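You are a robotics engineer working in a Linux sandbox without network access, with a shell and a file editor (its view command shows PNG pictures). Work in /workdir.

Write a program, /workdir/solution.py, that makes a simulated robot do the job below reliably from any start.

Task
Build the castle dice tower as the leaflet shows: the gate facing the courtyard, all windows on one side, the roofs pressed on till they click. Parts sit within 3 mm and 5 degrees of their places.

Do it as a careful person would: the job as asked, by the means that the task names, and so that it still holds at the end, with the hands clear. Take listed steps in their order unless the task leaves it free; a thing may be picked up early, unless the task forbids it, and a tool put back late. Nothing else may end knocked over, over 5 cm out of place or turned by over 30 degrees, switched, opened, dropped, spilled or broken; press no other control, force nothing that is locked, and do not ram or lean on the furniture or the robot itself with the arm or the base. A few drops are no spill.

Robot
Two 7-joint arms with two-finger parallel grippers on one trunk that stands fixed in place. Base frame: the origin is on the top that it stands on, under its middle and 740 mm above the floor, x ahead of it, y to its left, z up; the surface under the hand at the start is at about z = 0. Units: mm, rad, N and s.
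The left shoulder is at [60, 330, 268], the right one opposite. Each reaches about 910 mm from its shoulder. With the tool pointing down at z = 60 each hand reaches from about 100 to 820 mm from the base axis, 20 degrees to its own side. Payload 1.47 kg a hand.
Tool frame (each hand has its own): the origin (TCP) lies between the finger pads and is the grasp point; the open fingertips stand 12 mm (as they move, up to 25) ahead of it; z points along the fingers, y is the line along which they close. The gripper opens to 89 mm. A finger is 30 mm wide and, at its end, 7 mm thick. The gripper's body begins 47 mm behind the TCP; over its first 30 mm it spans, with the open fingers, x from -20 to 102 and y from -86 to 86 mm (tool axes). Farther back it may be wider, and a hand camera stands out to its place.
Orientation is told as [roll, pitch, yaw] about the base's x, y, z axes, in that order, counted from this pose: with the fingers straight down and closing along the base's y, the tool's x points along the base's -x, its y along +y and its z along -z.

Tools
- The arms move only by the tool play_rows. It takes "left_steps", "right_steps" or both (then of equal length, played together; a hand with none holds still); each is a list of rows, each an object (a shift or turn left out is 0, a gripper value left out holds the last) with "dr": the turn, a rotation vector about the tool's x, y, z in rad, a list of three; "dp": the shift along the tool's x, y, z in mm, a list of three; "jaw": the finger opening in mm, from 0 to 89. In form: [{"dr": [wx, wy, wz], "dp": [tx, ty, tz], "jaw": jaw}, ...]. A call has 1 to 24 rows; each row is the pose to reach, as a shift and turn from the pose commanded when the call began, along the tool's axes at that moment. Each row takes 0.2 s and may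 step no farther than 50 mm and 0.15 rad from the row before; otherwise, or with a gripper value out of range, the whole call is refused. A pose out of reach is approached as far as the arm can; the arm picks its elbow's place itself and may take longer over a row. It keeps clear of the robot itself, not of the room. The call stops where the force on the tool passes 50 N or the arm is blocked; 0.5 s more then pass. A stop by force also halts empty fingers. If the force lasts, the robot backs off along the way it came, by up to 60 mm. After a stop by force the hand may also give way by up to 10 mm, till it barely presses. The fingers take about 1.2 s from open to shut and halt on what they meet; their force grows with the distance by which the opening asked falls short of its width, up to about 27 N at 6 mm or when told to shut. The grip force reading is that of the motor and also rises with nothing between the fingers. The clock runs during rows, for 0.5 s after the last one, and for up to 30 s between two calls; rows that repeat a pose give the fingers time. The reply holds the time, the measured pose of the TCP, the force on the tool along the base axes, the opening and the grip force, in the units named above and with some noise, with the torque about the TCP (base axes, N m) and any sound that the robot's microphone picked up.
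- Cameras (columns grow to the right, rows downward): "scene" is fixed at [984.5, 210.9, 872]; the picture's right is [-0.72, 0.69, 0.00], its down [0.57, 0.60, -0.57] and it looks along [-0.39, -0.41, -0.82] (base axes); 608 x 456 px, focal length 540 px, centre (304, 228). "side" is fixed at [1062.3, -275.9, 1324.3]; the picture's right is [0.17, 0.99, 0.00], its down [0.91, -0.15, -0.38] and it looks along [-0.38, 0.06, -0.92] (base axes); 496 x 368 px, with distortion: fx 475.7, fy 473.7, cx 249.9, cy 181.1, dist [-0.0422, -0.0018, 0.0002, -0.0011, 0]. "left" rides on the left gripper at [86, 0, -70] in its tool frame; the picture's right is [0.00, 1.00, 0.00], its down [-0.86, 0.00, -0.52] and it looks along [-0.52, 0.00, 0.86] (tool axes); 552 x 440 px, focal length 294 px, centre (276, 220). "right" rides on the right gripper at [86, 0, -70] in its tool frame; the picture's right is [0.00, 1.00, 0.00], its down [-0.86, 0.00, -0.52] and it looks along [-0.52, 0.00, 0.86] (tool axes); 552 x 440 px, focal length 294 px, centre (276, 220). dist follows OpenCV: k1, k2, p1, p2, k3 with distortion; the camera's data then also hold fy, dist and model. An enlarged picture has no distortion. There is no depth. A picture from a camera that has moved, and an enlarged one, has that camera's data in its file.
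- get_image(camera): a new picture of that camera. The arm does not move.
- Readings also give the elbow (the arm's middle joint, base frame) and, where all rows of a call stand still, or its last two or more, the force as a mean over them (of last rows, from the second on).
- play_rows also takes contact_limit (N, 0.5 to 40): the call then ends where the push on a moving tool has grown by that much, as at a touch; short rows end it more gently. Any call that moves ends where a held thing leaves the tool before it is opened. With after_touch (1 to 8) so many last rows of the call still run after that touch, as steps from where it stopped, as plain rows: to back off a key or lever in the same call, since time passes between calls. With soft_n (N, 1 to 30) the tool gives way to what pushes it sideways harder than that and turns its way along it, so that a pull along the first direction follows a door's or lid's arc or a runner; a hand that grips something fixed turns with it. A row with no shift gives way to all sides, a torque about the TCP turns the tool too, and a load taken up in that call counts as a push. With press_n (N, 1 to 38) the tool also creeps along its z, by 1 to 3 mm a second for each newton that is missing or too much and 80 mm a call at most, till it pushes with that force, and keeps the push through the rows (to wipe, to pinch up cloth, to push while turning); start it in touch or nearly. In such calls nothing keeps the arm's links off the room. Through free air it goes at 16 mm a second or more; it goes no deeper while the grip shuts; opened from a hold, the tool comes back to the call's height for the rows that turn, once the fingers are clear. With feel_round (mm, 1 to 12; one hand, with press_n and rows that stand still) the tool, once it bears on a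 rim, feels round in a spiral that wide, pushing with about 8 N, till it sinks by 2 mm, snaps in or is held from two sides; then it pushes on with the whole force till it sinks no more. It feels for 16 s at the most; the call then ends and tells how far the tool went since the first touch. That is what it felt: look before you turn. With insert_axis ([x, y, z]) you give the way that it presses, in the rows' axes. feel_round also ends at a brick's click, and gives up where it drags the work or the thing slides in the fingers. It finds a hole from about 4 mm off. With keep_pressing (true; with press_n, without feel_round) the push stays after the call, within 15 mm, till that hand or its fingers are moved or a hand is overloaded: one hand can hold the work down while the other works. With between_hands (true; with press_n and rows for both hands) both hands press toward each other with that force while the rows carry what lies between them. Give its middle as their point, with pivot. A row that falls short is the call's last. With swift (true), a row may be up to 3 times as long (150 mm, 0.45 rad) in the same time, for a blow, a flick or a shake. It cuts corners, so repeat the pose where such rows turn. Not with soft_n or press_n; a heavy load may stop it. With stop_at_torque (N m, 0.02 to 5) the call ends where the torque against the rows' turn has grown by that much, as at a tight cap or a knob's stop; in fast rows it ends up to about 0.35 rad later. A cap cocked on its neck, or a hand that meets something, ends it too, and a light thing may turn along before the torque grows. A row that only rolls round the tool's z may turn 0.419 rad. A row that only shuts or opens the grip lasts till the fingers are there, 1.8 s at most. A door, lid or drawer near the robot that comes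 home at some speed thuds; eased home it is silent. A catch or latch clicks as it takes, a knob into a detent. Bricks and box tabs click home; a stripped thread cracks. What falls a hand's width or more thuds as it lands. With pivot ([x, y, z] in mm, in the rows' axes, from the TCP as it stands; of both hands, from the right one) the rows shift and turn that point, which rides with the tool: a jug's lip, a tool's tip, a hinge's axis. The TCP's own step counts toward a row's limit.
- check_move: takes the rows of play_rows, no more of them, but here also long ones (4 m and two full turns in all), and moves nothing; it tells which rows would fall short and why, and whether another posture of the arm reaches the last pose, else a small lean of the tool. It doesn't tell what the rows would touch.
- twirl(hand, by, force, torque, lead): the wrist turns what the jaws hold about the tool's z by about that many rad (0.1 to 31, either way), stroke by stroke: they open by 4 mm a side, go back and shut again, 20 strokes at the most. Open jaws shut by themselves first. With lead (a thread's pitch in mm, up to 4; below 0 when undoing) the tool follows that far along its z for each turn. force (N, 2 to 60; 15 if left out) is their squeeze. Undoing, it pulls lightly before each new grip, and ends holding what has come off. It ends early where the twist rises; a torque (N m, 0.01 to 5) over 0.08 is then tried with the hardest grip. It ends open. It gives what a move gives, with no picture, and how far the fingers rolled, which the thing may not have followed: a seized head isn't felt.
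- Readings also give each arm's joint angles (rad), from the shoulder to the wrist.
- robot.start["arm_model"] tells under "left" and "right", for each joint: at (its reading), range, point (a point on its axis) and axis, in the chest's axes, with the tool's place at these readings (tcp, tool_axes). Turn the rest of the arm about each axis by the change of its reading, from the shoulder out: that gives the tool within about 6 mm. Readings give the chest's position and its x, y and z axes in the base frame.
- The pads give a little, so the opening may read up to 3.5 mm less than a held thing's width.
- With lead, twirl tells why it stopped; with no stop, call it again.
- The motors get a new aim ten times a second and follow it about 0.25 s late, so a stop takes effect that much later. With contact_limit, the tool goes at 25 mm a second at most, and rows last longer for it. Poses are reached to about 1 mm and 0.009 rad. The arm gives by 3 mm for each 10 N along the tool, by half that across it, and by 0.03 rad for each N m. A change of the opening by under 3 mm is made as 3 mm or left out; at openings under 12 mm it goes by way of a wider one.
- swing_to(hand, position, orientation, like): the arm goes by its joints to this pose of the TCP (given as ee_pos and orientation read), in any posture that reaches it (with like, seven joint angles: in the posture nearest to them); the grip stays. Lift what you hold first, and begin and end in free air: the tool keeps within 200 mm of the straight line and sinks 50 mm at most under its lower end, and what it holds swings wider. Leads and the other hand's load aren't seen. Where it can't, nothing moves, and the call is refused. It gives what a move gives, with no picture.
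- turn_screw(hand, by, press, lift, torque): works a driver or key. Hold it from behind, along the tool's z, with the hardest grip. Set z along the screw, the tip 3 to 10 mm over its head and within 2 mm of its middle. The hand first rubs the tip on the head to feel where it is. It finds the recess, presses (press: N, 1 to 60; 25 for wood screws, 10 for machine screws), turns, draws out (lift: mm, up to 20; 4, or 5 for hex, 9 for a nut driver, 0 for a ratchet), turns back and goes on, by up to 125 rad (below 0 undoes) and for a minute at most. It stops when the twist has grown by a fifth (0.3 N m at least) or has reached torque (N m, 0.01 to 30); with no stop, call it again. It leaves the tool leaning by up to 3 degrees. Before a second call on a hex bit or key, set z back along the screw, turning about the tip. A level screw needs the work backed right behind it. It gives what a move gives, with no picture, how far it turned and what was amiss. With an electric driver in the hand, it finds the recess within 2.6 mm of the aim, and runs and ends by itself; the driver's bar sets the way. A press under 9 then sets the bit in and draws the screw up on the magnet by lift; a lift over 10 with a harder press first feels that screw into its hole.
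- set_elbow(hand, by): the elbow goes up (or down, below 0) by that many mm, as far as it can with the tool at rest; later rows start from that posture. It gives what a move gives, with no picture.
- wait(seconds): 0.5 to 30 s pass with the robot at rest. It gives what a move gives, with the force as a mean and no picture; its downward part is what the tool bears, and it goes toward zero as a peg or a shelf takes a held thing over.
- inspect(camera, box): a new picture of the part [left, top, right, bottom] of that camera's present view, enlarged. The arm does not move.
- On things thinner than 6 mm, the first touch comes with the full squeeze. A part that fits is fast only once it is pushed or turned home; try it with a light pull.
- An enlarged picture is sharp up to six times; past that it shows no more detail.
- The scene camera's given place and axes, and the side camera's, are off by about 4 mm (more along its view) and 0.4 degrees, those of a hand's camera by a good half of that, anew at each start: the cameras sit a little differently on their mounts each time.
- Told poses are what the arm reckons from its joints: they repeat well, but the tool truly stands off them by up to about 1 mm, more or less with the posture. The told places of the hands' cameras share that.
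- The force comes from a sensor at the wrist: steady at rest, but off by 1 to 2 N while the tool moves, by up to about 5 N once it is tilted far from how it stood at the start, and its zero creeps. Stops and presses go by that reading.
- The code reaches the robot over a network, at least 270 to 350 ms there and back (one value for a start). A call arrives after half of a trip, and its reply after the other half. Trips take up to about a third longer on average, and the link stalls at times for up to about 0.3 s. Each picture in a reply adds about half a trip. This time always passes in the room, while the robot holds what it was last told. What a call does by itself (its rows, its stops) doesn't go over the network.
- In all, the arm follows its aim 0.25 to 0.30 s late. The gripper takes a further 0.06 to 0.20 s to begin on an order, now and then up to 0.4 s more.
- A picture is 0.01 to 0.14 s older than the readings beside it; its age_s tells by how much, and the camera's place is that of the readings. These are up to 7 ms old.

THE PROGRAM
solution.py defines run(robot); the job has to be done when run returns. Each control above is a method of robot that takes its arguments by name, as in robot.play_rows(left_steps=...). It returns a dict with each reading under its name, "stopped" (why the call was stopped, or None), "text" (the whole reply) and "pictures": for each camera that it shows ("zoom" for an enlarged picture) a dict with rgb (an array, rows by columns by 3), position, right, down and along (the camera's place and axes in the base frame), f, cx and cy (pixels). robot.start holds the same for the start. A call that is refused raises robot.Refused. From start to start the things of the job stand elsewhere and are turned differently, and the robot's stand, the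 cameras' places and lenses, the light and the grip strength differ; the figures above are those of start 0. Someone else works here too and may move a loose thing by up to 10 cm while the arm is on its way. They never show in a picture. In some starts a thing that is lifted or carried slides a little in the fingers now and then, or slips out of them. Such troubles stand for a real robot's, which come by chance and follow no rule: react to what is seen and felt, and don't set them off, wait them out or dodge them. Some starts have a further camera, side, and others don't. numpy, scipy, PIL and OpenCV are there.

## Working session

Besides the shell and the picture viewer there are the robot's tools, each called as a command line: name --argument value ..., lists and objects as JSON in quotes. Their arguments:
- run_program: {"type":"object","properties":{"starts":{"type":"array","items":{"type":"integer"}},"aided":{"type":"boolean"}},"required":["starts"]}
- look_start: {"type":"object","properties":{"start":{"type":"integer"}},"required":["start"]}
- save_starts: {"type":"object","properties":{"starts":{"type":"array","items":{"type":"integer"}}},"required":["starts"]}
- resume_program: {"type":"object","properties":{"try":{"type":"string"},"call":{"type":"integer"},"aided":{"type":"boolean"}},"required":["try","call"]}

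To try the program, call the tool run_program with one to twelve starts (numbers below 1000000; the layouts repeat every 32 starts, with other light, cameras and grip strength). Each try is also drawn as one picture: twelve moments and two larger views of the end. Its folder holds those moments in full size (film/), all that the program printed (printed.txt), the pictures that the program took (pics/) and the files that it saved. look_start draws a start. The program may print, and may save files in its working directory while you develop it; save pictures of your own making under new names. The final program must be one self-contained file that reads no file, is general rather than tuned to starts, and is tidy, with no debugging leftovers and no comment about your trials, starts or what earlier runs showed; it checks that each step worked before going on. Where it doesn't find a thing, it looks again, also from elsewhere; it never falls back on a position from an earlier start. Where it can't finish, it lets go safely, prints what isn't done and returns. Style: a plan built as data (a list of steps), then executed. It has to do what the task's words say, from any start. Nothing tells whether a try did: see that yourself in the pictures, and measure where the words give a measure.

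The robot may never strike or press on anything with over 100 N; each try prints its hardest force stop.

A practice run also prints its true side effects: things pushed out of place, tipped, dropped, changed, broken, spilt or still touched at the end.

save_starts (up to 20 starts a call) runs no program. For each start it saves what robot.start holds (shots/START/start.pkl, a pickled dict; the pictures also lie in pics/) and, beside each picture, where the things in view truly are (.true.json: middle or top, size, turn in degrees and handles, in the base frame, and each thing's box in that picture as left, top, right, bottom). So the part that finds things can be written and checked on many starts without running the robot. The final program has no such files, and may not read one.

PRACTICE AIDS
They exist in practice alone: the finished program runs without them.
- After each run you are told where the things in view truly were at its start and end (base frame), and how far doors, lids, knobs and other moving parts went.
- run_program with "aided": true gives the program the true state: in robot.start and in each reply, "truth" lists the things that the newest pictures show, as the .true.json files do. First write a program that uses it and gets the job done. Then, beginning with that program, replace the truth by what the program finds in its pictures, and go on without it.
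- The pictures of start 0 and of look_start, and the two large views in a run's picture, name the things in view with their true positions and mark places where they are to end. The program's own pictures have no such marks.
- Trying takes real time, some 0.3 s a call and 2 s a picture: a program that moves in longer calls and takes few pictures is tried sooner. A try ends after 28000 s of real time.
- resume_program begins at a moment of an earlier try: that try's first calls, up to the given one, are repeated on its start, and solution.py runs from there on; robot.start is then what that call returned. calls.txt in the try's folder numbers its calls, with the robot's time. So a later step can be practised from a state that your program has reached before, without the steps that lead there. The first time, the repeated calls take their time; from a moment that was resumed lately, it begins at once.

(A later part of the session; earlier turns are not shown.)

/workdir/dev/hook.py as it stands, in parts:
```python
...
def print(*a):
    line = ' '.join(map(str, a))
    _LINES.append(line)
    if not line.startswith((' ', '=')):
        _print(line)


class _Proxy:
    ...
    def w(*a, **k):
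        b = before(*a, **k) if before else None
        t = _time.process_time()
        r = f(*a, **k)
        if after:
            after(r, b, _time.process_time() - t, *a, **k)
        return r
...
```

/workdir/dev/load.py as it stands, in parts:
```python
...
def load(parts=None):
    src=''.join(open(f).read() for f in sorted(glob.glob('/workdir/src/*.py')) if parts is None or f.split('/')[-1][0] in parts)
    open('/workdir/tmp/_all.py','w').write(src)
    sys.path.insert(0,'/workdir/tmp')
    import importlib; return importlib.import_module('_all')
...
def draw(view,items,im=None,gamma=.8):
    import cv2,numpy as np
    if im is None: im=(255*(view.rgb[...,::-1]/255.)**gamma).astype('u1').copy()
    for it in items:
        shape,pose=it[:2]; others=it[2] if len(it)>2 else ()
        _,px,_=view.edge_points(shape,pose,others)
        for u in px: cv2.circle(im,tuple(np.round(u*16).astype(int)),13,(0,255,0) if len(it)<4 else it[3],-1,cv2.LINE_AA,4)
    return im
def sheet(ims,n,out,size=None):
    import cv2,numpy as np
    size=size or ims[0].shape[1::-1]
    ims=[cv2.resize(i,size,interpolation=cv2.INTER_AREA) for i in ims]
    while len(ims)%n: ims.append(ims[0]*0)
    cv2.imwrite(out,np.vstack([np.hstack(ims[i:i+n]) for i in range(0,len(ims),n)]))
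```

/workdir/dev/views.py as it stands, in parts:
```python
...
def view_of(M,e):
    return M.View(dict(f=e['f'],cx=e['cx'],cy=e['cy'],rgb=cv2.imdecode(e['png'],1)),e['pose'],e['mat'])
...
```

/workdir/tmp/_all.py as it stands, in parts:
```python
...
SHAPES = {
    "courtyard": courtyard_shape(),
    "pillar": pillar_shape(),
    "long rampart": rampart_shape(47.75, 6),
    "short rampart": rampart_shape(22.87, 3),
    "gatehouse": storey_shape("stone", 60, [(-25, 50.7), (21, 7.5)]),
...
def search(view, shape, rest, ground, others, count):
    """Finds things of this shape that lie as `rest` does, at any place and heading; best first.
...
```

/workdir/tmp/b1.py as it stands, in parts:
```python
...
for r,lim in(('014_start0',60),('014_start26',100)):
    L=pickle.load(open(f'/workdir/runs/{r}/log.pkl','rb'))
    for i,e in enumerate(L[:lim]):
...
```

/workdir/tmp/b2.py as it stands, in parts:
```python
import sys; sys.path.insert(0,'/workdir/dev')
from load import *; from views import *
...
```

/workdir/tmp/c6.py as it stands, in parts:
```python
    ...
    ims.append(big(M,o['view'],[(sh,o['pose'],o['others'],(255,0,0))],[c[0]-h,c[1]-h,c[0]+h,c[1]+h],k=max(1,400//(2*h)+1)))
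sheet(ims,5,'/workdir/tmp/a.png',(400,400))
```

run_program --starts '[33,36,46,49,57,63,34,39]'

```text
start 33: the program ran to its end; ended at 675 s after 421 calls; force stops 0; side effects: none; picture: runs/017_start33/film.png
truly, at the start (base frame, mm): castle courtyard middle [461.0, -43.0, 7.0], turned 71.0 degrees; grey gatehouse middle [591.0, -241.0, 34.0], turned 131.0 degrees; beige storey middle [760.0, -254.0, 28.0], turned 131.0 degrees; purple storey middle [682.0, -163.0, 28.0], turned 131.0 degrees; battlement crown middle [669.0, -332.0, 24.0], turned 131.0 degrees; long rampart middle [354.0, 206.0, 21.0], turned 130.0 degrees; long rampart middle [312.0, 170.0, 21.0], turned 130.0 degrees; short rampart middle [277.0, 298.0, 21.0], turned -140.0 degrees; corner pillar middle [245.0, 48.0, 26.0], turned 130.0 degrees; red pennant middle [164.0, 144.0, 30.0], turned 130.0 degrees; corner pillar middle [210.0, 90.0, 26.0], turned 130.0 degrees; yellow pennant middle [122.0, 194.0, 30.0], turned 130.0 degrees; blue turret roof middle [294.0, 96.0, 17.0], turned 130.0 degrees; blue turret roof middle [259.0, 138.0, 17.0], turned 130.0 degrees; blue turret roof middle [206.0, 173.0, 11.0], turned 69.0 degrees; blue turret roof middle [188.0, 222.0, 17.0], turned 130.0 degrees
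truly, at the end (base frame, mm): castle courtyard middle [461.0, -43.0, 7.0], turned 71.0 degrees; grey gatehouse middle [440.0, -103.0, 38.0], turned 71.0 degrees; beige storey middle [440.0, -103.0, 86.0], turned 71.0 degrees; purple storey middle [441.0, -102.0, 128.0], turned 70.0 degrees; battlement crown middle [440.0, -102.0, 166.0], turned 70.0 degrees; long rampart middle [502.0, -36.0, 25.0], turned -109.0 degrees; long rampart middle [433.0, -13.0, 25.0], turned -109.0 degrees; short rampart middle [488.0, 34.0, 25.0], turned -109.0 degrees; corner pillar middle [454.0, 46.0, 30.0], turned 71.0 degrees; red pennant middle [164.0, 144.0, 30.0], turned 130.0 degrees; corner pillar middle [522.0, 22.0, 30.0], turned 71.0 degrees; yellow pennant middle [122.0, 194.0, 30.0], turned 130.0 degrees; blue turret roof middle [294.0, 96.0, 17.0], turned 130.0 degrees; blue turret roof middle [258.0, 138.0, 17.0], turned 130.0 degrees; blue turret roof middle [454.0, -130.0, 195.0], turned -80.0 degrees; blue turret roof middle [187.0, 222.0, 17.0], turned 130.0 degrees
fetch: the right arm finds no clear way
fetch: the right arm finds no clear way
fetch: the right arm finds no clear way
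fetch: the right arm finds no clear way
fetch: the right arm finds no clear way
fetch: the right arm finds no clear way
fetch: the right arm finds no clear way
fetch: the right arm finds no clear way
Not done: fetch roof, press roof, fetch red pennant, fetch yellow pennant

start 36: the program ran to its end; ended at 332 s after 153 calls; force stops 0; side effects: none; picture: runs/017_start36/film.png
truly, at the start (base frame, mm): castle courtyard middle [587.0, -203.0, 7.0], turned -86.0 degrees; grey gatehouse middle [485.0, -433.0, 34.0], turned 90.0 degrees; beige storey middle [606.0, -552.0, 28.0], turned 90.0 degrees; purple storey middle [605.0, -432.0, 28.0], turned 90.0 degrees; battlement crown middle [486.0, -553.0, 24.0], turned 90.0 degrees; long rampart middle [650.0, 50.0, 21.0], turned 90.0 degrees; long rampart middle [595.0, 50.0, 21.0], turned 90.0 degrees; short rampart middle [650.0, 170.0, 21.0], turned 180.0 degrees; corner pillar middle [465.0, 0.0, 26.0], turned 90.0 degrees; red pennant middle [465.0, 125.0, 30.0], turned 90.0 degrees; corner pillar middle [465.0, 55.0, 26.0], turned 90.0 degrees; yellow pennant middle [465.0, 190.0, 30.0], turned 90.0 degrees; blue turret roof middle [533.0, 5.0, 17.0], turned 90.0 degrees; blue turret roof middle [529.0, 68.0, 11.0], turned -70.0 degrees; blue turret roof middle [604.0, 137.0, 11.0], turned 90.0 degrees; blue turret roof middle [533.0, 170.0, 17.0], turned 90.0 degrees
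truly, at the end (base frame, mm): castle courtyard middle [587.0, -203.0, 7.0], turned -86.0 degrees; grey gatehouse middle [485.0, -433.0, 34.0], turned 90.0 degrees; beige storey middle [606.0, -552.0, 28.0], turned 90.0 degrees; purple storey middle [605.0, -432.0, 28.0], turned 90.0 degrees; battlement crown middle [486.0, -553.0, 24.0], turned 90.0 degrees; long rampart middle [650.0, 50.0, 21.0], turned 90.0 degrees; long rampart middle [595.0, 50.0, 21.0], turned 90.0 degrees; short rampart middle [539.0, -68.0, 3.0], turned -62.0 degrees; corner pillar middle [629.0, -282.0, 30.0], turned 4.0 degrees; red pennant middle [465.0, 125.0, 30.0], turned 90.0 degrees; corner pillar middle [557.0, -287.0, 30.0], turned 5.0 degrees; yellow pennant middle [465.0, 190.0, 30.0], turned 90.0 degrees; blue turret roof middle [533.0, 5.0, 17.0], turned 90.0 degrees; blue turret roof middle [527.0, 67.0, 11.0], turned -94.0 degrees; blue turret roof middle [605.0, 137.0, 11.0], turned 65.0 degrees; blue turret roof middle [533.0, 170.0, 17.0], turned 90.0 degrees
fetch: the short rampart slipped out of the fingers
fetch: no grip brings the short rampart to its place
fetch: no grip brings the short rampart to its place
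fetch: no grip brings the short rampart to its place
fetch: no grip brings the short rampart to its place
fetch: no grip brings the short rampart to its place
fetch: no grip brings the short rampart to its place
fetch: no grip brings the short rampart to its place
Not done: fetch short rampart, fetch long rampart, fetch gatehouse, fetch beige storey, fetch purple storey, fetch crown, fetch roof, press roof, fetch red pennant, fetch yellow pennant

start 46: the program ran to its end; ended at 909 s after 557 calls; force stops 0; side effects: none; picture: runs/017_start46/film.png
truly, at the start (base frame, mm): castle courtyard middle [444.0, -90.0, 7.0], turned 51.0 degrees; grey gatehouse middle [565.0, -225.0, 34.0], turned 135.0 degrees; beige storey middle [735.0, -224.0, 28.0], turned 135.0 degrees; purple storey middle [650.0, -140.0, 28.0], turned 135.0 degrees; battlement crown middle [650.0, -309.0, 24.0], turned 135.0 degrees; long rampart middle [354.0, 212.0, 21.0], turned 135.0 degrees; long rampart middle [315.0, 173.0, 21.0], turned 135.0 degrees; short rampart middle [269.0, 297.0, 21.0], turned -135.0 degrees; corner pillar middle [258.0, 46.0, 26.0], turned 135.0 degrees; red pennant middle [169.0, 135.0, 30.0], turned 135.0 degrees; corner pillar middle [219.0, 85.0, 26.0], turned 135.0 degrees; yellow pennant middle [123.0, 181.0, 30.0], turned 135.0 degrees; blue turret roof middle [303.0, 98.0, 17.0], turned 135.0 degrees; blue turret roof middle [285.0, 156.0, 11.0], turned -45.0 degrees; blue turret roof middle [221.0, 145.0, 11.0], turned -153.0 degrees; blue turret roof middle [186.0, 214.0, 17.0], turned 135.0 degrees
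truly, at the end (base frame, mm): castle courtyard middle [443.0, -89.0, 7.0], turned 51.0 degrees; grey gatehouse middle [403.0, -139.0, 38.0], turned 51.0 degrees; beige storey middle [404.0, -138.0, 86.0], turned 51.0 degrees; purple storey middle [404.0, -138.0, 128.0], turned 51.0 degrees; battlement crown middle [404.0, -138.0, 166.0], turned 141.0 degrees; long rampart middle [483.0, -97.0, 25.0], turned 51.0 degrees; long rampart middle [427.0, -52.0, 25.0], turned -129.0 degrees; short rampart middle [494.0, -25.0, 25.0], turned -129.0 degrees; corner pillar middle [466.0, -3.0, 30.0], turned -39.0 degrees; red pennant middle [529.0, -40.0, 64.0], turned 52.0 degrees; corner pillar middle [522.0, -48.0, 30.0], turned -39.0 degrees; yellow pennant middle [123.0, 180.0, 29.0], turned 135.0 degrees; blue turret roof middle [400.0, -107.0, 193.0], turned -129.0 degrees; blue turret roof middle [435.0, -134.0, 193.0], turned 5.0 degrees; blue turret roof middle [407.0, -169.0, 193.0], turned -99.0 degrees; blue turret roof middle [373.0, -141.0, 193.0], turned 95.0 degrees
fetch: the right arm finds no clear way
fetch: the right arm finds no clear way
fetch: the right arm finds no clear way
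fetch: the right arm finds no clear way
fetch: the right arm finds no clear way
fetch: the right arm finds no clear way
fetch: the right arm finds no clear way
fetch: the right arm finds no clear way
Not done: fetch yellow pennant

start 49: the program ran to its end; ended at 329 s after 161 calls; force stops 0; side effects: none; picture: runs/017_start49/film.png
truly, at the start (base frame, mm): castle courtyard middle [569.0, -191.0, 7.0], turned -22.0 degrees; grey gatehouse middle [499.0, -437.0, 34.0], turned 85.0 degrees; beige storey middle [608.0, -567.0, 28.0], turned 85.0 degrees; purple storey middle [619.0, -448.0, 28.0], turned 85.0 degrees; battlement crown middle [488.0, -557.0, 24.0], turned 85.0 degrees; long rampart middle [650.0, 50.0, 21.0], turned 90.0 degrees; long rampart middle [595.0, 50.0, 21.0], turned 90.0 degrees; short rampart middle [650.0, 170.0, 21.0], turned 180.0 degrees; corner pillar middle [465.0, 0.0, 26.0], turned 90.0 degrees; red pennant middle [465.0, 125.0, 30.0], turned 90.0 degrees; corner pillar middle [465.0, 55.0, 26.0], turned 90.0 degrees; yellow pennant middle [465.0, 190.0, 30.0], turned 90.0 degrees; blue turret roof middle [533.0, 5.0, 17.0], turned 90.0 degrees; blue turret roof middle [533.0, 60.0, 17.0], turned 90.0 degrees; blue turret roof middle [579.0, 134.0, 11.0], turned -39.0 degrees; blue turret roof middle [533.0, 170.0, 17.0], turned 90.0 degrees
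truly, at the end (base frame, mm): castle courtyard middle [569.0, -191.0, 7.0], turned -22.0 degrees; grey gatehouse middle [499.0, -437.0, 34.0], turned 85.0 degrees; beige storey middle [608.0, -567.0, 28.0], turned 85.0 degrees; purple storey middle [619.0, -448.0, 28.0], turned 85.0 degrees; battlement crown middle [488.0, -557.0, 24.0], turned 85.0 degrees; long rampart middle [650.0, 50.0, 21.0], turned 90.0 degrees; long rampart middle [595.0, 50.0, 21.0], turned 90.0 degrees; short rampart middle [484.0, 8.0, 7.0], turned 44.0 degrees; corner pillar middle [631.0, -255.0, 30.0], turned 68.0 degrees; red pennant middle [465.0, 125.0, 30.0], turned 90.0 degrees; corner pillar middle [658.0, -187.0, 30.0], turned 68.0 degrees; yellow pennant middle [465.0, 191.0, 30.0], turned 90.0 degrees; blue turret roof middle [533.0, 5.0, 17.0], turned 90.0 degrees; blue turret roof middle [533.0, 60.0, 17.0], turned 90.0 degrees; blue turret roof middle [580.0, 136.0, 11.0], turned -14.0 degrees; blue turret roof middle [533.0, 170.0, 17.0], turned 90.0 degrees
fetch: the short rampart slipped out of the fingers
fetch: no grip brings the short rampart to its place
fetch: no grip brings the short rampart to its place
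fetch: no grip brings the short rampart to its place
fetch: no grip brings the short rampart to its place
fetch: no grip brings the short rampart to its place
fetch: no grip brings the short rampart to its place
fetch: no grip brings the short rampart to its place
Not done: fetch short rampart, fetch long rampart, fetch gatehouse, fetch beige storey, fetch purple storey, fetch crown, fetch roof, press roof, fetch red pennant, fetch yellow pennant

start 57: the program ran to its end; ended at 946 s after 421 calls; force stops 0; side effects: none; picture: runs/017_start57/film.png
truly, at the start (base frame, mm): castle courtyard middle [472.0, 5.0, 7.0], turned 5.0 degrees; grey gatehouse middle [586.0, -239.0, 34.0], turned 133.0 degrees; beige storey middle [755.0, -244.0, 28.0], turned 133.0 degrees; purple storey middle [672.0, -156.0, 28.0], turned 134.0 degrees; battlement crown middle [668.0, -326.0, 24.0], turned 134.0 degrees; long rampart middle [357.0, 215.0, 21.0], turned 133.0 degrees; long rampart middle [316.0, 178.0, 21.0], turned 133.0 degrees; short rampart middle [276.0, 304.0, 21.0], turned -137.0 degrees; corner pillar middle [254.0, 53.0, 26.0], turned 133.0 degrees; red pennant middle [169.0, 146.0, 30.0], turned 132.0 degrees; corner pillar middle [217.0, 94.0, 26.0], turned 133.0 degrees; yellow pennant middle [125.0, 194.0, 30.0], turned 132.0 degrees; blue turret roof middle [301.0, 103.0, 17.0], turned 133.0 degrees; blue turret roof middle [225.0, 170.0, 11.0], turned 2.0 degrees; blue turret roof middle [265.0, 225.0, 11.0], turned -36.0 degrees; blue turret roof middle [189.0, 224.0, 17.0], turned 133.0 degrees
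truly, at the end (base frame, mm): castle courtyard middle [472.0, 5.0, 7.0], turned 5.0 degrees; grey gatehouse middle [586.0, -239.0, 34.0], turned 133.0 degrees; beige storey middle [755.0, -244.0, 28.0], turned 133.0 degrees; purple storey middle [672.0, -156.0, 28.0], turned 134.0 degrees; battlement crown middle [668.0, -326.0, 24.0], turned 134.0 degrees; long rampart middle [357.0, 215.0, 21.0], turned 133.0 degrees; long rampart middle [316.0, 178.0, 21.0], turned 133.0 degrees; short rampart middle [267.0, 327.0, 12.0], turned 47.0 degrees; corner pillar middle [556.0, -23.0, 30.0], turned 95.0 degrees; red pennant middle [169.0, 146.0, 29.0], turned 132.0 degrees; corner pillar middle [550.0, 49.0, 30.0], turned 95.0 degrees; yellow pennant middle [125.0, 194.0, 29.0], turned 133.0 degrees; blue turret roof middle [301.0, 103.0, 17.0], turned 133.0 degrees; blue turret roof middle [225.0, 170.0, 11.0], turned 2.0 degrees; blue turret roof middle [264.0, 225.0, 11.0], turned -36.0 degrees; blue turret roof middle [189.0, 224.0, 17.0], turned 133.0 degrees
fetch: the short rampart slipped out of the fingers
fetch: the short rampart cannot be found
fetch: no grip brings the short rampart to its place
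fetch: the short rampart cannot be found
fetch: the short rampart cannot be found
fetch: the short rampart cannot be found
fetch: no grip brings the short rampart to its place
fetch: no grip brings the short rampart to its place
Not done: fetch short rampart, fetch long rampart, fetch gatehouse, fetch beige storey, fetch purple storey, fetch crown, fetch roof, press roof, fetch red pennant, fetch yellow pennant

start 63: the program ran to its end; ended at 868 s after 462 calls; force stops 0; side effects: none; picture: runs/017_start63/film.png
truly, at the start (base frame, mm): castle courtyard middle [568.0, -194.0, 7.0], turned 102.0 degrees; grey gatehouse middle [497.0, -447.0, 34.0], turned 85.0 degrees; beige storey middle [606.0, -578.0, 28.0], turned 85.0 degrees; purple storey middle [617.0, -458.0, 28.0], turned 85.0 degrees; battlement crown middle [486.0, -566.0, 24.0], turned 85.0 degrees; long rampart middle [658.0, 64.0, 21.0], turned 93.0 degrees; long rampart middle [603.0, 61.0, 21.0], turned 93.0 degrees; short rampart middle [651.0, 184.0, 21.0], turned -177.0 degrees; corner pillar middle [476.0, 4.0, 26.0], turned 93.0 degrees; red pennant middle [469.0, 129.0, 30.0], turned 93.0 degrees; corner pillar middle [473.0, 59.0, 26.0], turned 93.0 degrees; yellow pennant middle [465.0, 194.0, 30.0], turned 93.0 degrees; blue turret roof middle [543.0, 12.0, 17.0], turned 93.0 degrees; blue turret roof middle [602.0, 129.0, 11.0], turned -93.0 degrees; blue turret roof middle [540.0, 147.0, 11.0], turned 31.0 degrees; blue turret roof middle [534.0, 177.0, 17.0], turned 93.0 degrees
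truly, at the end (base frame, mm): castle courtyard middle [569.0, -194.0, 7.0], turned 102.0 degrees; grey gatehouse middle [582.0, -257.0, 38.0], turned 102.0 degrees; beige storey middle [582.0, -257.0, 86.0], turned 102.0 degrees; purple storey middle [582.0, -257.0, 128.0], turned 102.0 degrees; battlement crown middle [582.0, -257.0, 166.0], turned -168.0 degrees; long rampart middle [600.0, -168.0, 25.0], turned 102.0 degrees; long rampart middle [529.0, -183.0, 25.0], turned 102.0 degrees; short rampart middle [551.0, -115.0, 25.0], turned -78.0 degrees; corner pillar middle [587.0, -108.0, 30.0], turned 102.0 degrees; red pennant middle [585.0, -97.0, 64.0], turned 103.0 degrees; corner pillar middle [516.0, -123.0, 30.0], turned 12.0 degrees; yellow pennant middle [514.0, -112.0, 64.0], turned 101.0 degrees; blue turret roof middle [608.0, -274.0, 193.0], turned 138.0 degrees; blue turret roof middle [556.0, -240.0, 193.0], turned 147.0 degrees; blue turret roof middle [565.0, -283.0, 193.0], turned -109.0 degrees; blue turret roof middle [599.0, -231.0, 193.0], turned 72.0 degrees
The castle is built.

start 34: the program ran to its end; ended at 872 s after 505 calls; force stops 0; side effects: none; picture: runs/017_start34/film.png
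truly, at the start (base frame, mm): castle courtyard middle [519.0, -167.0, 7.0], turned 155.0 degrees; grey gatehouse middle [491.0, -446.0, 34.0], turned 94.0 degrees; beige storey middle [620.0, -557.0, 28.0], turned 94.0 degrees; purple storey middle [610.0, -437.0, 28.0], turned 94.0 degrees; battlement crown middle [500.0, -566.0, 24.0], turned 94.0 degrees; long rampart middle [650.0, 50.0, 21.0], turned 90.0 degrees; long rampart middle [595.0, 50.0, 21.0], turned 90.0 degrees; short rampart middle [650.0, 170.0, 21.0], turned 180.0 degrees; corner pillar middle [465.0, 0.0, 26.0], turned 90.0 degrees; red pennant middle [465.0, 125.0, 30.0], turned 90.0 degrees; corner pillar middle [465.0, 55.0, 26.0], turned 90.0 degrees; yellow pennant middle [465.0, 190.0, 30.0], turned 90.0 degrees; blue turret roof middle [533.0, 5.0, 17.0], turned 90.0 degrees; blue turret roof middle [559.0, 73.0, 11.0], turned 76.0 degrees; blue turret roof middle [533.0, 115.0, 17.0], turned 90.0 degrees; blue turret roof middle [533.0, 170.0, 17.0], turned 90.0 degrees
truly, at the end (base frame, mm): castle courtyard middle [519.0, -167.0, 7.0], turned 155.0 degrees; grey gatehouse middle [577.0, -194.0, 38.0], turned 155.0 degrees; beige storey middle [578.0, -194.0, 86.0], turned 155.0 degrees; purple storey middle [578.0, -194.0, 128.0], turned 155.0 degrees; battlement crown middle [578.0, -194.0, 166.0], turned -115.0 degrees; long rampart middle [516.0, -126.0, 25.0], turned 155.0 degrees; long rampart middle [487.0, -192.0, 25.0], turned 155.0 degrees; short rampart middle [445.0, -133.0, 25.0], turned 155.0 degrees; corner pillar middle [461.0, -101.0, 30.0], turned 66.0 degrees; red pennant middle [451.0, -96.0, 64.0], turned 153.0 degrees; corner pillar middle [430.0,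 -166.0, 30.0], turned 65.0 degrees; yellow pennant middle [421.0, -162.0, 64.0], turned 155.0 degrees; blue turret roof middle [549.0, -205.0, 193.0], turned 155.0 degrees; blue turret roof middle [567.0, -165.0, 193.0], turned 94.0 degrees; blue turret roof middle [607.0, -183.0, 193.0], turned 55.0 degrees; blue turret roof middle [589.0, -223.0, 193.0], turned -11.0 degrees
fetch: the purple storey is not where it was
fetch: the left arm finds no clear way
check: the courtyard is not where it was
The castle is built.

start 39: the program ran to its end; ended at 947 s after 558 calls; force stops 0; side effects: none; picture: runs/017_start39/film.png
truly, at the start (base frame, mm): castle courtyard middle [542.0, -180.0, 7.0], turned 35.0 degrees; grey gatehouse middle [495.0, -421.0, 34.0], turned 89.0 degrees; beige storey middle [613.0, -543.0, 28.0], turned 89.0 degrees; purple storey middle [615.0, -423.0, 28.0], turned 89.0 degrees; battlement crown middle [493.0, -541.0, 24.0], turned 89.0 degrees; long rampart middle [650.0, 50.0, 21.0], turned 90.0 degrees; long rampart middle [595.0, 50.0, 21.0], turned 90.0 degrees; short rampart middle [650.0, 170.0, 21.0], turned 180.0 degrees; corner pillar middle [465.0, 0.0, 26.0], turned 90.0 degrees; red pennant middle [465.0, 125.0, 30.0], turned 90.0 degrees; corner pillar middle [465.0, 55.0, 26.0], turned 90.0 degrees; yellow pennant middle [465.0, 190.0, 30.0], turned 90.0 degrees; blue turret roof middle [533.0, 5.0, 17.0], turned 90.0 degrees; blue turret roof middle [533.0, 60.0, 17.0], turned 90.0 degrees; blue turret roof middle [589.0, 131.0, 11.0], turned 39.0 degrees; blue turret roof middle [533.0, 170.0, 17.0], turned 90.0 degrees
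truly, at the end (base frame, mm): castle courtyard middle [542.0, -180.0, 7.0], turned 35.0 degrees; grey gatehouse middle [490.0, -217.0, 38.0], turned 35.0 degrees; beige storey middle [490.0, -217.0, 86.0], turned 35.0 degrees; purple storey middle [490.0, -216.0, 128.0], turned 35.0 degrees; battlement crown middle [491.0, -216.0, 166.0], turned 125.0 degrees; long rampart middle [537.0, -140.0, 25.0], turned -145.0 degrees; long rampart middle [578.0, -199.0, 25.0], turned 35.0 degrees; short rampart middle [609.0, -134.0, 25.0], turned 35.0 degrees; corner pillar middle [588.0, -104.0, 30.0], turned 125.0 degrees; red pennant middle [638.0, -157.0, 64.0], turned 35.0 degrees; corner pillar middle [629.0, -163.0, 30.0], turned 35.0 degrees; yellow pennant middle [596.0, -98.0, 64.0], turned 36.0 degrees; blue turret roof middle [460.0, -211.0, 193.0], turned -161.0 degrees; blue turret roof middle [521.0, -222.0, 193.0], turned 79.0 degrees; blue turret roof middle [496.0, -186.0, 193.0], turned 94.0 degrees; blue turret roof middle [486.0, -247.0, 193.0], turned 169.0 degrees
fetch: the crown does not show under the roof
The castle is built.
```

```bash
cd /workdir; cat > dev/sum.py <<'EOF'
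"""compact summary of a run: one line a part"""
import sys,re
for run in sys.argv[1:]:
    print('#####',run); cur=''
    last=''
    for l in open(f'/workdir/runs/{run}/dev.txt'):
        l=l.rstrip(); t=l.split()
        if not t: continue
        m=re.match(r'\s+#(\d+) t(\d+)',l)
        if m: last=f'#{m[1]}'
        if l.startswith('=='):
            print(cur); cur=last+' '+re.sub(r' w[\d.]+ from.*','',l[3:]).replace('  ',' ').replace('tilt ','')+':'
        elif not l.startswith(' '): cur+=f' !!{last} '+l
        elif m and 'heard' in l: cur+=' ['+re.search(r"heard: ([^']*)",l)[1]+']'
        elif t[0].startswith('#') and t[1]=='look': cur+=f' L{t[2]}' if t[3] in('sight','overview') else ''
        elif t[0] in('sight','follow','confirm','measure_load'):
            q=re.search(r'q(\d\.\d+)',l)[1]; d=[float(x) for x in re.search(r'd\[(.*?)\]',l)[1].split()]; n=sum(x*x for x in d)**.5
            cur+=' '+t[0][0]+q.lstrip('0')+(f'({n:.1f})' if n>2 else '')
        elif t[0]=='in': cur+=' <'+('ok' if 'True' in l else 'MISS')+' '+re.search(r'd\[(.*?)\]',l)[1].split()[2]+'>'
        elif 'REFUSED' in l: cur+=' R'
    print(cur,last)
EOF
python dev/sum.py 017_start{33,36,46,49,57,63,34,39} | cut -c1-330
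```

```text
##### 017_start33
 L0 L2 L3 L14 L16 L18
#36 pillar right c0.3 0>0: L19 s.87 m.76 f.98 <ok -6.05> f.98 c.88
#59 pillar right c0.0 0>0: L22 s.86 m.83 f.99 <ok -5.96> f.98 c.87
#78 short rampart right c0.3 8>8: L25 s.94 m.78 f.98 <ok -5.92> f.93 c.93
#100 long rampart right c0.0 0>0: L28 s.97 m.82 f1.00 <ok -6.04> f.97 c.97
#122 long rampart right c0.0 0>0: L31 s.94 m.78 f.97 <ok -6.16> f.98 c.97
#143 gatehouse right c0.1 0>0: L34 s.93
#146 gatehouse right c0.0 0>0: L35 s1.00 m.91 f.92 <ok -5.73> f.92 c.98
#166 beige storey right c0.9 8>7: L38 s1.00 m.87 f.98 <ok -6.3> f.98 c.99
#185 purple storey right c0.0 0>0: L41 s1.00 m.92 f.99 <ok -6.23> f.98 c.97
#204 crown right c0.1 0>0: L44 s.97 m.84 f.99 <ok -6.49> f.96 c.93
#224 roof right c3.9 27>90: L47 s.81(4.5) m.84 f.89 m.83 f.92 <ok -3.94> f.90 c.90
#247 roof right c0.3 0>0: R R R R !!#251 fetch: the right arm finds no clear way f.89
#253 roof right c0.3 0>0: R R R R R R R R R R R R R !!#261 fetch: the right arm finds no clear way f.91
#263 roof right c0.3 0>0: R R R R R R R R R R R R R !!#271 fetch: the right arm finds no clear way f.90
#273 roof right c0.3 0>0: R R R R R R R R R R R R R !!#281 fetch: the right arm finds no clear way f.90
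#283 roof right c0.3 0>0: R R R R R R R R R R R R R !!#291 fetch: the right arm finds no clear way f.90
#293 roof right c0.3 0>0: R R R R R R R R R R R R R !!#301 fetch: the right arm finds no clear way f.91
#303 roof right c0.3 0>0: R R R R R R R R R R R R R !!#311 fetch: the right arm finds no clear way f.89
#313 roof right c0.3 0>0: R R R R R R R R R R R R R !!#321 fetch: the right arm finds no clear way f.89 !!#326 Not done: fetch roof, press roof, fetch red pennant, fetch yellow pennant #326
##### 017_start36
 L0 L2 L6 L14 L15 L16
#35 pillar right c0.3 0>0: L17 s.86 m.72 f.93 <ok -6.> f.99 c.79
#58 pillar right c0.0 1>0: L20 s.80 m.70 f.98 <ok -6.83> f.99 c.72
#77 short rampart RELAY left c0.3 0>0: L23 s.95 m.66
#95 short rampart right c0.3 0>0: L25 s.87 !!#105 fetch: the short rampart slipped out of the fingers f.99 L27 !!#110 fetch: no grip brings the short rampart to its place f.99 L30 !!#117 fetch: no grip brings the short rampart to its place f.99 L32 !!#123 fetch: no grip brings the short rampart to its place f.99 L34 !!#129 fetch
##### 017_start46
 L0 L2 L5
#16 pillar right c0.3 0>0: L13 s.90 m.64 f.99 <ok -7.03> f.98 c.82
#45 pillar right c0.0 0>0: L16 s.92 m.46(2.0) f.99 <ok -7.21> f.94 c.84
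#66 short rampart right c0.3 7>7: L19 s.88 m.73 f.96 <ok -5.53> f.94 c.79
#88 long rampart right c0.0 0>0: L22 s.93 m.69 f.95 <MISS 1.06> m.74 f.96 <ok -6.24> f.99 c.95
#119 long rampart right c0.0 0>0: L26 s.78
#122 long rampart right c0.2 0>0: L27 s.74
#125 long rampart right c0.2 0>0: L28 s.87 m.70 f.97 <ok -6.56> f.98 c.94
#146 gatehouse right c0.0 0>0: L31 s.98 m.91 f.81 <ok -6.02> f.95 c.96
#166 beige storey right c0.6 15>15: L34 s.98 m.88 f.96 <ok -5.91> f.95 c1.00
#185 purple storey right c0.0 0>0: L37 s.94 m.84 f.99 <ok -6.24> f.97 c.99
#204 crown right c0.1 0>0: L40 s.90 m.78 f1.00 <ok -6.33> f.91 c.86
#224 roof right c3.0 57>60: L43 s.89(3.4) R m.80 f.78 m.73 f.80 <ok -4.72> f.73 c.87
#246 roof right c3.7 27>90: L47 s.84(2.7) m.77 f.81 m.74 f.84 <ok -4.64> f.72 c.82
#270 roof right c0.2 0>0: R R L51 s.87 m.75 f.84 m.77 f.82 <ok -4.49> f.81 c.86
#295 roof right c0.1 0>0: L55 s.85 m.71 f.81 m.75 f.68 <ok -3.82> f.71 c.83 [snap] [snap] [snap] [snap]
#350 red pennant right c0.0 3>0: L59 s.78(2.7) m.51 f.82 m.53 f.79 <ok -13.93> f.71 c.65
#368 yellow pennant right c3.8 3>0: R R R R R R R R R R R R R !!#375 fetch: the right arm finds no clear way f.89
#377 yellow pennant right c3.8 3>0: R R R R R R R R R R R R R !!#385 fetch: the right arm finds no clear way f.90
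#387 yellow pennant right c3.8 3>0: R R R R R R R R R R R R R !!#395 fetch: the right arm finds no clear way f.91
#397 yellow pennant right c3.8 3>0: R R R R R R R R R R R R R !!#405 fetch: the right arm finds no clear way f.88
#407 yellow pennant right c3.8 3>0: R R R R R R R R R R R R R !!#415 fetch: the right arm finds no clear way f.90
#417 yellow pennant right c3.8 3>0: R R R R R R R R R R R R R !!#425 fetch: the right arm finds no clear way f.92
#427 yellow pennant right c3.8 3>0: R R R R R R R R R R R R R !!#435 fetch: the right arm finds no clear way f.90
#437 yellow pennant right c3.8 3>0: R R R R R R R R R R R R R !!#445 fetch: the right arm finds no clear way f.90 !!#450 Not done: fetch yellow pennant #450
##### 017_start49
 L0 L2 L7
#17 pillar right c0.3 0>0: L16 s.85 m.58 f.95 <ok -8.33> f.94 c.72
#48 pillar right c0.0 0>0: L19 s.82 m.68 f.88 <ok -6.52> f.95 c.68
#68 short rampart RELAY left c0.3 0>0: L22 s.94 m.69
#88 short rampart right c0.3 0>0: L24 s.79 !!#97 fetch: the short rampart slipped out of the fingers f.93 L27 !!#103 fetch: no grip brings the short rampart to its place f.93 L31 !!#111 fetch: no grip brings the short rampart to its place f.93 L35 !!#119 fetch: no grip brings the short rampart to its place f.92 L39 !!#127 fetch:
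##### 017_start57
 L0 L2 L5 L15 L18 L22 L24
#44 pillar right c0.3 0>0: L26 s.90 m.70 f.96 <ok -6.44> f.95 c.81
#67 pillar right c0.0 0>0: L29 s.89 m.75 f.98 <ok -6.45> f.97 c.74
#86 short rampart right c0.0 0>0: L32 s.90 !!#96 fetch: the short rampart slipped out of the fingers f.98 L34 L38 L40 L44 L50 L54 L58 L62 L63 L66 L67 !!#158 fetch: the short rampart cannot be found f.98 L70 L74 L77 !!#178 fetch: no grip brings the short rampart to its place f.98 L79 L81 L83 L85 L90 L94 L98 L99 L100 L101 L105 !!#
##### 017_start63
 L0 L2 L4
#14 pillar left c0.0 0>0: L11 s.91 m.78 f1.00 <ok -6.2> f.97 c.76
#41 pillar left c0.1 0>0: L14 s.91 m.73 f1.00 <ok -6.85> f.98 c.75
#59 short rampart left c0.0 0>0: L17 s.92 m.70 f.97 <ok -5.73> f.80 c.99
#81 long rampart left c0.2 0>0: L20 s.94 m.78 f.99 <ok -6.03> f.98 c.95
#103 long rampart left c0.6 15>15: L23 s.97 m.54 f.93 <ok -6.35> f.94 c.99
#123 gatehouse right c0.3 0>0: L26 s1.00 m.87 f.98 <ok -5.19> f.96 c.93
#146 beige storey right c0.0 0>0: L29 s1.00 m.89 f.99 <ok -5.94> f.93 c.99
#167 purple storey right c0.0 0>0: L32 s1.00 m.90 f.98 <ok -6.12> f.97 c.99
#186 crown right c0.1 0>0: L35 s.96 m.32 f.96 <ok -6.5> f.90 c.90
#205 roof RELAY right c4.4 13>3: L38 s.93(2.9) m.74
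#223 roof right c3.1 49>67: L40 s.94(3.5) R R R R R m.88 f.77 m.84 f.89 <ok -4.75> f.86 c.96
#245 roof left c3.7 49>67: L44 s.93(2.7) R R R R R R R R R R R m.87 f.52(3.4) m.86 f.35(3.8) R R R R R R R R R R R R L47 R R R R R R R R R R R R m.87 f.63(2.0) <MISS -0.41> m.87 f.84(2.5) <ok -4.66> f.73 c.98
#293 roof right c0.3 0>0: L51 s.90 m.81 f.94 m.77 f.93 <ok -3.94> f.96 c.85
#319 roof right c0.9 15>15: L55 s.94(2.2) m.72 f.93 m.73 f.88 <ok -4.15> f.87 c.92 [snap] [snap] [snap] [snap]
#364 red pennant right c0.0 3>0: L59 s.67(4.7) m.51(2.0) f.82 m.70 f.81 <MISS 0.37> m.61 f.78 <ok -13.53> f.75 c.82
#389 yellow pennant right c0.2 3>0: L64 s.68(2.8) m.50 f.80 m.57 f.80 <MISS -0.15> m.59 f.77 <ok -13.32> f.78 c.85 f.94 !!#422 The castle is built. #422
##### 017_start34
 L0 L2 L4
#14 pillar left c0.0 0>0: L14 s.88 m.77 f.99 <ok -6.11> f.98 c.85
#45 pillar left c0.0 0>0: L17 s.90 m.75 f1.00 <ok -6.22> f.97 c.78
#64 short rampart left c0.0 0>0: L20 s.90 m.57 f.99 <ok -5.4> f.98 c.92
#87 long rampart left c0.0 0>0: L23 s.94 m.75 f.92 <ok -6.32> f.92 c.88
#110 long rampart left c0.0 0>0: L26 s.93 m.74 f.85 <ok -5.88> f.93 c.92
#130 gatehouse right c0.3 0>0: L29 s.99 m.83 f.95 <ok -6.2> f.99 c.93
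#152 beige storey right c0.0 0>0: L32 s.99 m.82 f.99 <ok -6.27> f.97 c.99
#171 purple storey right c0.0 0>0: L35 s.00 !!#174 fetch: the purple storey is not where it was f.92 L37
#181 purple storey right c0.0 0>0: L38 s1.00 m.32 f.97 <ok -6.65> f.92 c.98
#200 crown right c0.0 0>0: L41 s.94 m.82 f1.00 <ok -6.24> f.97 c.90
#220 roof left c3.5 42>75: L44 s.93(3.9) R R R R R R R R R R R R m.86 f.37(4.2) R R R R R R R R R R R R L46 R R R R R R R R R R m.85 f.36(3.5) R R R R R R R R R R R R L48 !!#261 fetch: the left arm finds no clear way m.83 f.42(2.1) !!#274 check: the courtyard is not where it was L51
#277 roof left c3.6 42>75: L52 s.93 R R R R R R R R R R R R m.85 f.69(2.1) m.84 f.89 <ok -4.98> f.78 c.89
#302 roof right c0.3 0>0: L56 s.86 m.65 f.85 m.64 f.82 <ok -3.63> f.89 c.85
#325 roof right c0.5 0>0: L60 s.90 m.63 f.91 m.68 f.85 <ok -4.4> f.87 c.93
#345 roof right c0.1 0>0: L64 s.88 m.84 f.91 m.82 f.86 <ok -4.44> f.90 c.92 [snap] [snap] [snap] [snap]
#400 red pennant right c0.1 3>0: L68 s.83 m.65 f.80 m.62 f.77 <ok -14.26> f.73 c.78
#420 yellow pennant right c0.2 3>0: L72 s.80(2.4) m.73 f.82 m.75 f.84 <ok -13.77> f.82 c.75 f.92 !!#447 The castle is built. #447
##### 017_start39
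 L0 L2 L4
#14 pillar left c0.1 0>0: L15 s.89 m.79 f.92 <ok -7.6> f.92 c.82
#44 pillar right c0.3 0>0: L18 s.89 m.80 f.99 <ok -6.25> f.94 c.82
#66 short rampart left c0.7 7>7: L21 s.85 m.56 f.94 <ok -6.68> f.90 c.78
#88 long rampart left c0.0 0>0: L24 s.92 m.60 f.99 <ok -5.75> f.91 c.90
#108 long rampart right c0.5 0>0: L27 s.92 m.82 f.98 <ok -6.39> f.91 c.96
#133 gatehouse right c0.0 0>0: L30 s1.00 m.93 f.97 <ok -6.27> f.87 c.99
#153 beige storey right c0.0 0>0: L33 s1.00 m.88 f1.00 <ok -6.51> f.99 c1.00
#172 purple storey right c0.0 0>0: L36 s1.00 m.90 f.99 <ok -6.33> f.93 c.98
#191 crown right c0.0 0>0: L39 s.95 m.87 f.98 <ok -6.61> f.97 c.93
#210 roof left c3.8 42>75: L42 s.86(2.7) R R R R R R R R R R R R m.79 f.00 R R R R R R R R R R R L44 R R R R R R R R m.81 f.00 R R R R R R R R R R R L46 R R R R R R R R m.79 f.00 R R R R R R R R R R R L48 R R R R R R R R !!#271 fetch: the crown does not show under the roof R R R R R R R R R R R R m.83 f.93
#287 roof left c3.7 49>67: L51 s.90 R R R R R R R R R R R R m.72 f.60 m.72 f.77 <ok -4.7> f.71 c.85
#312 roof right c0.4 0>0: L55 s.85 m.76 f.93 m.72 f.94 <MISS -0.28> m.73 f.93 <ok -4.14> f.96 c.87
#342 roof right c0.5 0>0: L60 s.88(2.1) m.71 f.92 m.74 f.94 <ok -4.25> f.92 c.88
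#361 roof right c0.1 0>0: L64 s.88 m.78 f.91 m.81 f.83 <ok -4.3> f.93 c.95 [snap] [snap] [snap] [snap]
#421 red pennant right c0.0 2>0: L68 s.72 m.56 f.85 m.59 f.85 <ok -14.58> f.79 c.70
#439 yellow pennant right c0.0 6>0: L72 s.62 m.55 f.85 m.63 f.76 <ok -14.51> f.77 c.81 f.91 !!#465 The castle is built. #465
```

```bash
cd /workdir && grep -n -A22 '^== short rampart  right' runs/017_start36/dev.txt | head -30 | cut -c1-260;  grep -n -A16 '^== short rampart  right' runs/017_start49/dev.txt | head -18 | cut -c1-260; grep -n -A16 '^== short rampart  right' runs/017_start57/dev.txt | head -18| cut -c1-260; cat runs/017_start57/printed.txt | tail -5
```

```text
190:== short rampart  right c0.3 tilt 0>0 w4.5 from [457.55  12.29   4.  ] h30.0 l0.0 to [ 592.66 -284.32    7.59] h-175.7 l0.1 (0s)
191-    #96 t231 r play_ jaw<approach n1  p[ 330.2 -500.   329.9] F[0.  0.  0.2] o16.3  
192-    #97 t234 l swing move<park n1  p[329.1 500.6 330.3] F[ 0.3  0.  -0.4] o12.0  
193-    #98 t237 r swing move<travel n1  p[457.9  11.8 101.5] F[0.  0.1 0.1] o16.3  
194-    #100 look 25 sight
195-      sight short rampart q0.87 d[ 1.31 -0.86 -0.3 ] r[-0.26 -0.09  0.13]
196-      search short rampart 1s 0.87@459,12 0.43@453,9 0.25@430,32L 0.20@448,-1 0.22@461,-22L 0.16@444,11
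197-      seen short rampart [459.11  12.19   3.7 ] h30.1 l0.3
198-    #101 t242 r play_ take<fetch n3  p[458.7  12.4  86.7] F[-0.1 -0.1  0. ] o16.3  
199-    #102 t246 r play_ take<fetch n12 {'contact_limit': 5} p[458.9  12.3  46.7] F[-0.2  0.  -0.1] o16.3  
200-    #103 t247 r play_ jaw<take n1  p[458.9  12.3  46.8] F[-0.1  0.1 -0.1] o4.8  
201-    #104 t249 r play_ take<fetch n4  p[458.5  12.2 102.1] F[ 0.1  0.1 -0.1] o4.8  
202-    #105 t251 r swing move<travel n1  p[ 584.6 -234.1  130.1] F[-0.1 -1.4 -1. ] o0.0  stopped (right hand): the held thing left the tool; the commanded pose is now the measured
203-fetch: the short rampart slipped out of the fingers
204-    #106 t253 r swing move<travel n1  p[ 642.5 -189.9  285.6] F[-0.1 -0.1  0.1] o0.0  
205-    #107 t255 r play_ jaw<hover_over n1  p[ 642.4 -189.9  285.4] F[-0.2  0.  -0.1] o88.8  
206-    #109 look 26 check
207-      follow courtyard q0.99 d[-0.24 -0.03 -0.09] r[-0.   -0.    0.05]
208-      is_gone pillar q0.65 d[-0.31 -0.17  0.52] r[-0.03 -0.09  0.47]
209-      is_gone pillar q0.73 d[-0.25 -0.18  0.11] r[-0.1  -0.13  0.25]
210-   snapshot 109
211-    #110 t258 r swing move<travel n1  p[ 640.5 -223.8  285.2] F[ 0.   0.  -0.2] o88.8  
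212-    #112 look 27 overview
175:== short rampart  right c0.3 tilt 0>0 w4.5 from [456.9   11.76   4.  ] h90.0 l0.0 to [ 644.57 -219.92    7.93] h-111.8 l0.1 (0s)
176-    #89 t209 r play_ jaw<approach n1  p[ 329.5 -500.2  329.9] F[ 0.4  0.  -0.1] o16.3  
177-    #90 t211 l swing move<park n1  p[329.4 500.4 330.6] F[0.2 0.1 0. ] o12.2  
178-    #91 t215 r swing move<travel n1  p[456.9  10.8 102.3] F[ 0.4 -0.1 -0.1] o16.3  
179-    #93 look 24 sight
180-      sight short rampart q0.79 d[ 1.71  0.05 -0.75] r[-0.17 -0.05  0.92]
181-      search short rampart 1s 0.81@457,14 0.49@456,32 0.20@451,-4 0.23@426,-12L 0.22@426,-2L 0.17@452,3
182-      seen short rampart [456.86  13.47   3.25] h90.9 l0.2
183-    #94 t220 r play_ take<fetch n3  p[456.9  15.4  86. ] F[ 0.3 -0.2  0.3] o16.3  
184-    #95 t223 r play_ take<fetch n13 {'contact_limit': 5} p[456.3  12.9  46. ] F[ 0.5 -0.2  0.1] o16.3  
185-    #96 t224 r play_ jaw<take n1  p[456.5  13.1  46.2] F[0.4 0.2 0.4] o4.8  
186-    #97 t226 r play_ take<fetch n4  p[457.   12.4 100.6] F[ 0.5 -0.1  0.3] o0.0  stopped in row 4 (right hand): the held thing left the tool; the commanded pose is now the
187-fetch: the short rampart slipped out of the fingers
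188-    #98 t228 r swing move<travel n1  p[ 624.4 -174.5  284.5] F[ 0.3 -0.1 -0.3] o0.0  
189-    #99 t230 r play_ jaw<hover_over n1  p[ 624.6 -175.   285.2] F[ 0.6 -0.1 -0.1] o89.0  
190-    #101 look 25 check
191-      follow courtyard q0.93 d[0.79 0.29 0.23] r[ 0.   -0.    0.02]
202:== short rampart  right c0.0 tilt 0>0 w4.5 from [275.48 303.05   2.73] h132.8 l0.2 to [553.11  12.77   7.57] h-85.0 l0.1 (0s)
203-    #89 t210 r play_ jaw<approach n1  p[555.8 -23.8 114.3] F[-0.3  0.5  0.3] o16.0  
204-    #90 t212 r swing move<travel n1  p[276.  303.  100.6] F[0.1 0.9 0.8] o16.0  
205-    #92 look 32 sight
206-      sight short rampart q0.90 d[ 0.83 -0.33  0.87] r[-0.09 -0.13 -0.11]
207-      seen short rampart [275.16 303.88   3.6 ] h132.7 l0.1
208-    #93 t216 r play_ take<fetch n3  p[275.4 304.3  86.3] F[0.  0.8 0.3] o16.0  
209-    #94 t219 r play_ take<fetch n12 {'contact_limit': 5} p[275.3 304.7  45.9] F[-0.3  0.8  0.5] o16.0  
210-    #95 t221 r play_ jaw<take n1  p[275.2 304.7  45.9] F[-0.3  0.9  0.6] o4.8  
211-    #96 t222 r play_ take<fetch n4  p[275.7 304.7 101.8] F[-0.1  0.6  0.6] o0.0  stopped in row 4 (right hand): the held thing left the tool; the commanded pose is now the
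212-fetch: the short rampart slipped out of the fingers
213-    #97 t225 r swing move<travel n1  p[516.7  41.8 285.1] F[0.  0.8 0.7] o0.0  
214-    #98 t228 r play_ jaw<hover_over n1  p[516.6  42.3 284.9] F[-0.3  1.   0.4] o88.8  
215-    #100 look 33 check
216-      follow courtyard q0.98 d[-0.16  0.24  0.12] r[-0.    0.   -0.01]
217-      is_gone pillar q0.77 d[0.   0.06 0.77] r[ 0.02 -0.01 -0.06]
218-      is_gone pillar q0.76 d[-0.06 -0.06  0.4 ] r[ 0.05  0.05 -0.  ]
fetch: the short rampart cannot be found
fetch: the short rampart cannot be found
fetch: no grip brings the short rampart to its place
fetch: no grip brings the short rampart to its place
Not done: fetch short rampart, fetch long rampart, fetch gatehouse, fetch beige storey, fetch purple storey, fetch crown, fetch roof, press roof, fetch red pennant, fetch yellow pennant
```

```bash
cd /workdir && python - <<'EOF'
import sys; sys.path.insert(0,'/workdir/dev')
from load import *; from views import *
M=load('abcd')
ims=[]
for r,ii in(('017_start36',(25,27,28)),('017_start49',(24,27,28)),('017_start57',(32,34,35))):
    L=pickle.load(open(f'/workdir/runs/{r}/log.pkl','rb'))
    for i in ii:
        e=L[i]; v=view_of(M,e); im=draw(v,[(M.SHAPES[f[1]],f[3]) for f in e['fits'] if f[0]=='note']); cv2.putText(im,f"{r} {i} {e['who']}",(4,16),0,.5,(255,255,0),1); ims.append(im)
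sheet(ims,3,'/workdir/tmp/a.png')
EOF
```

```text
(no output)
```

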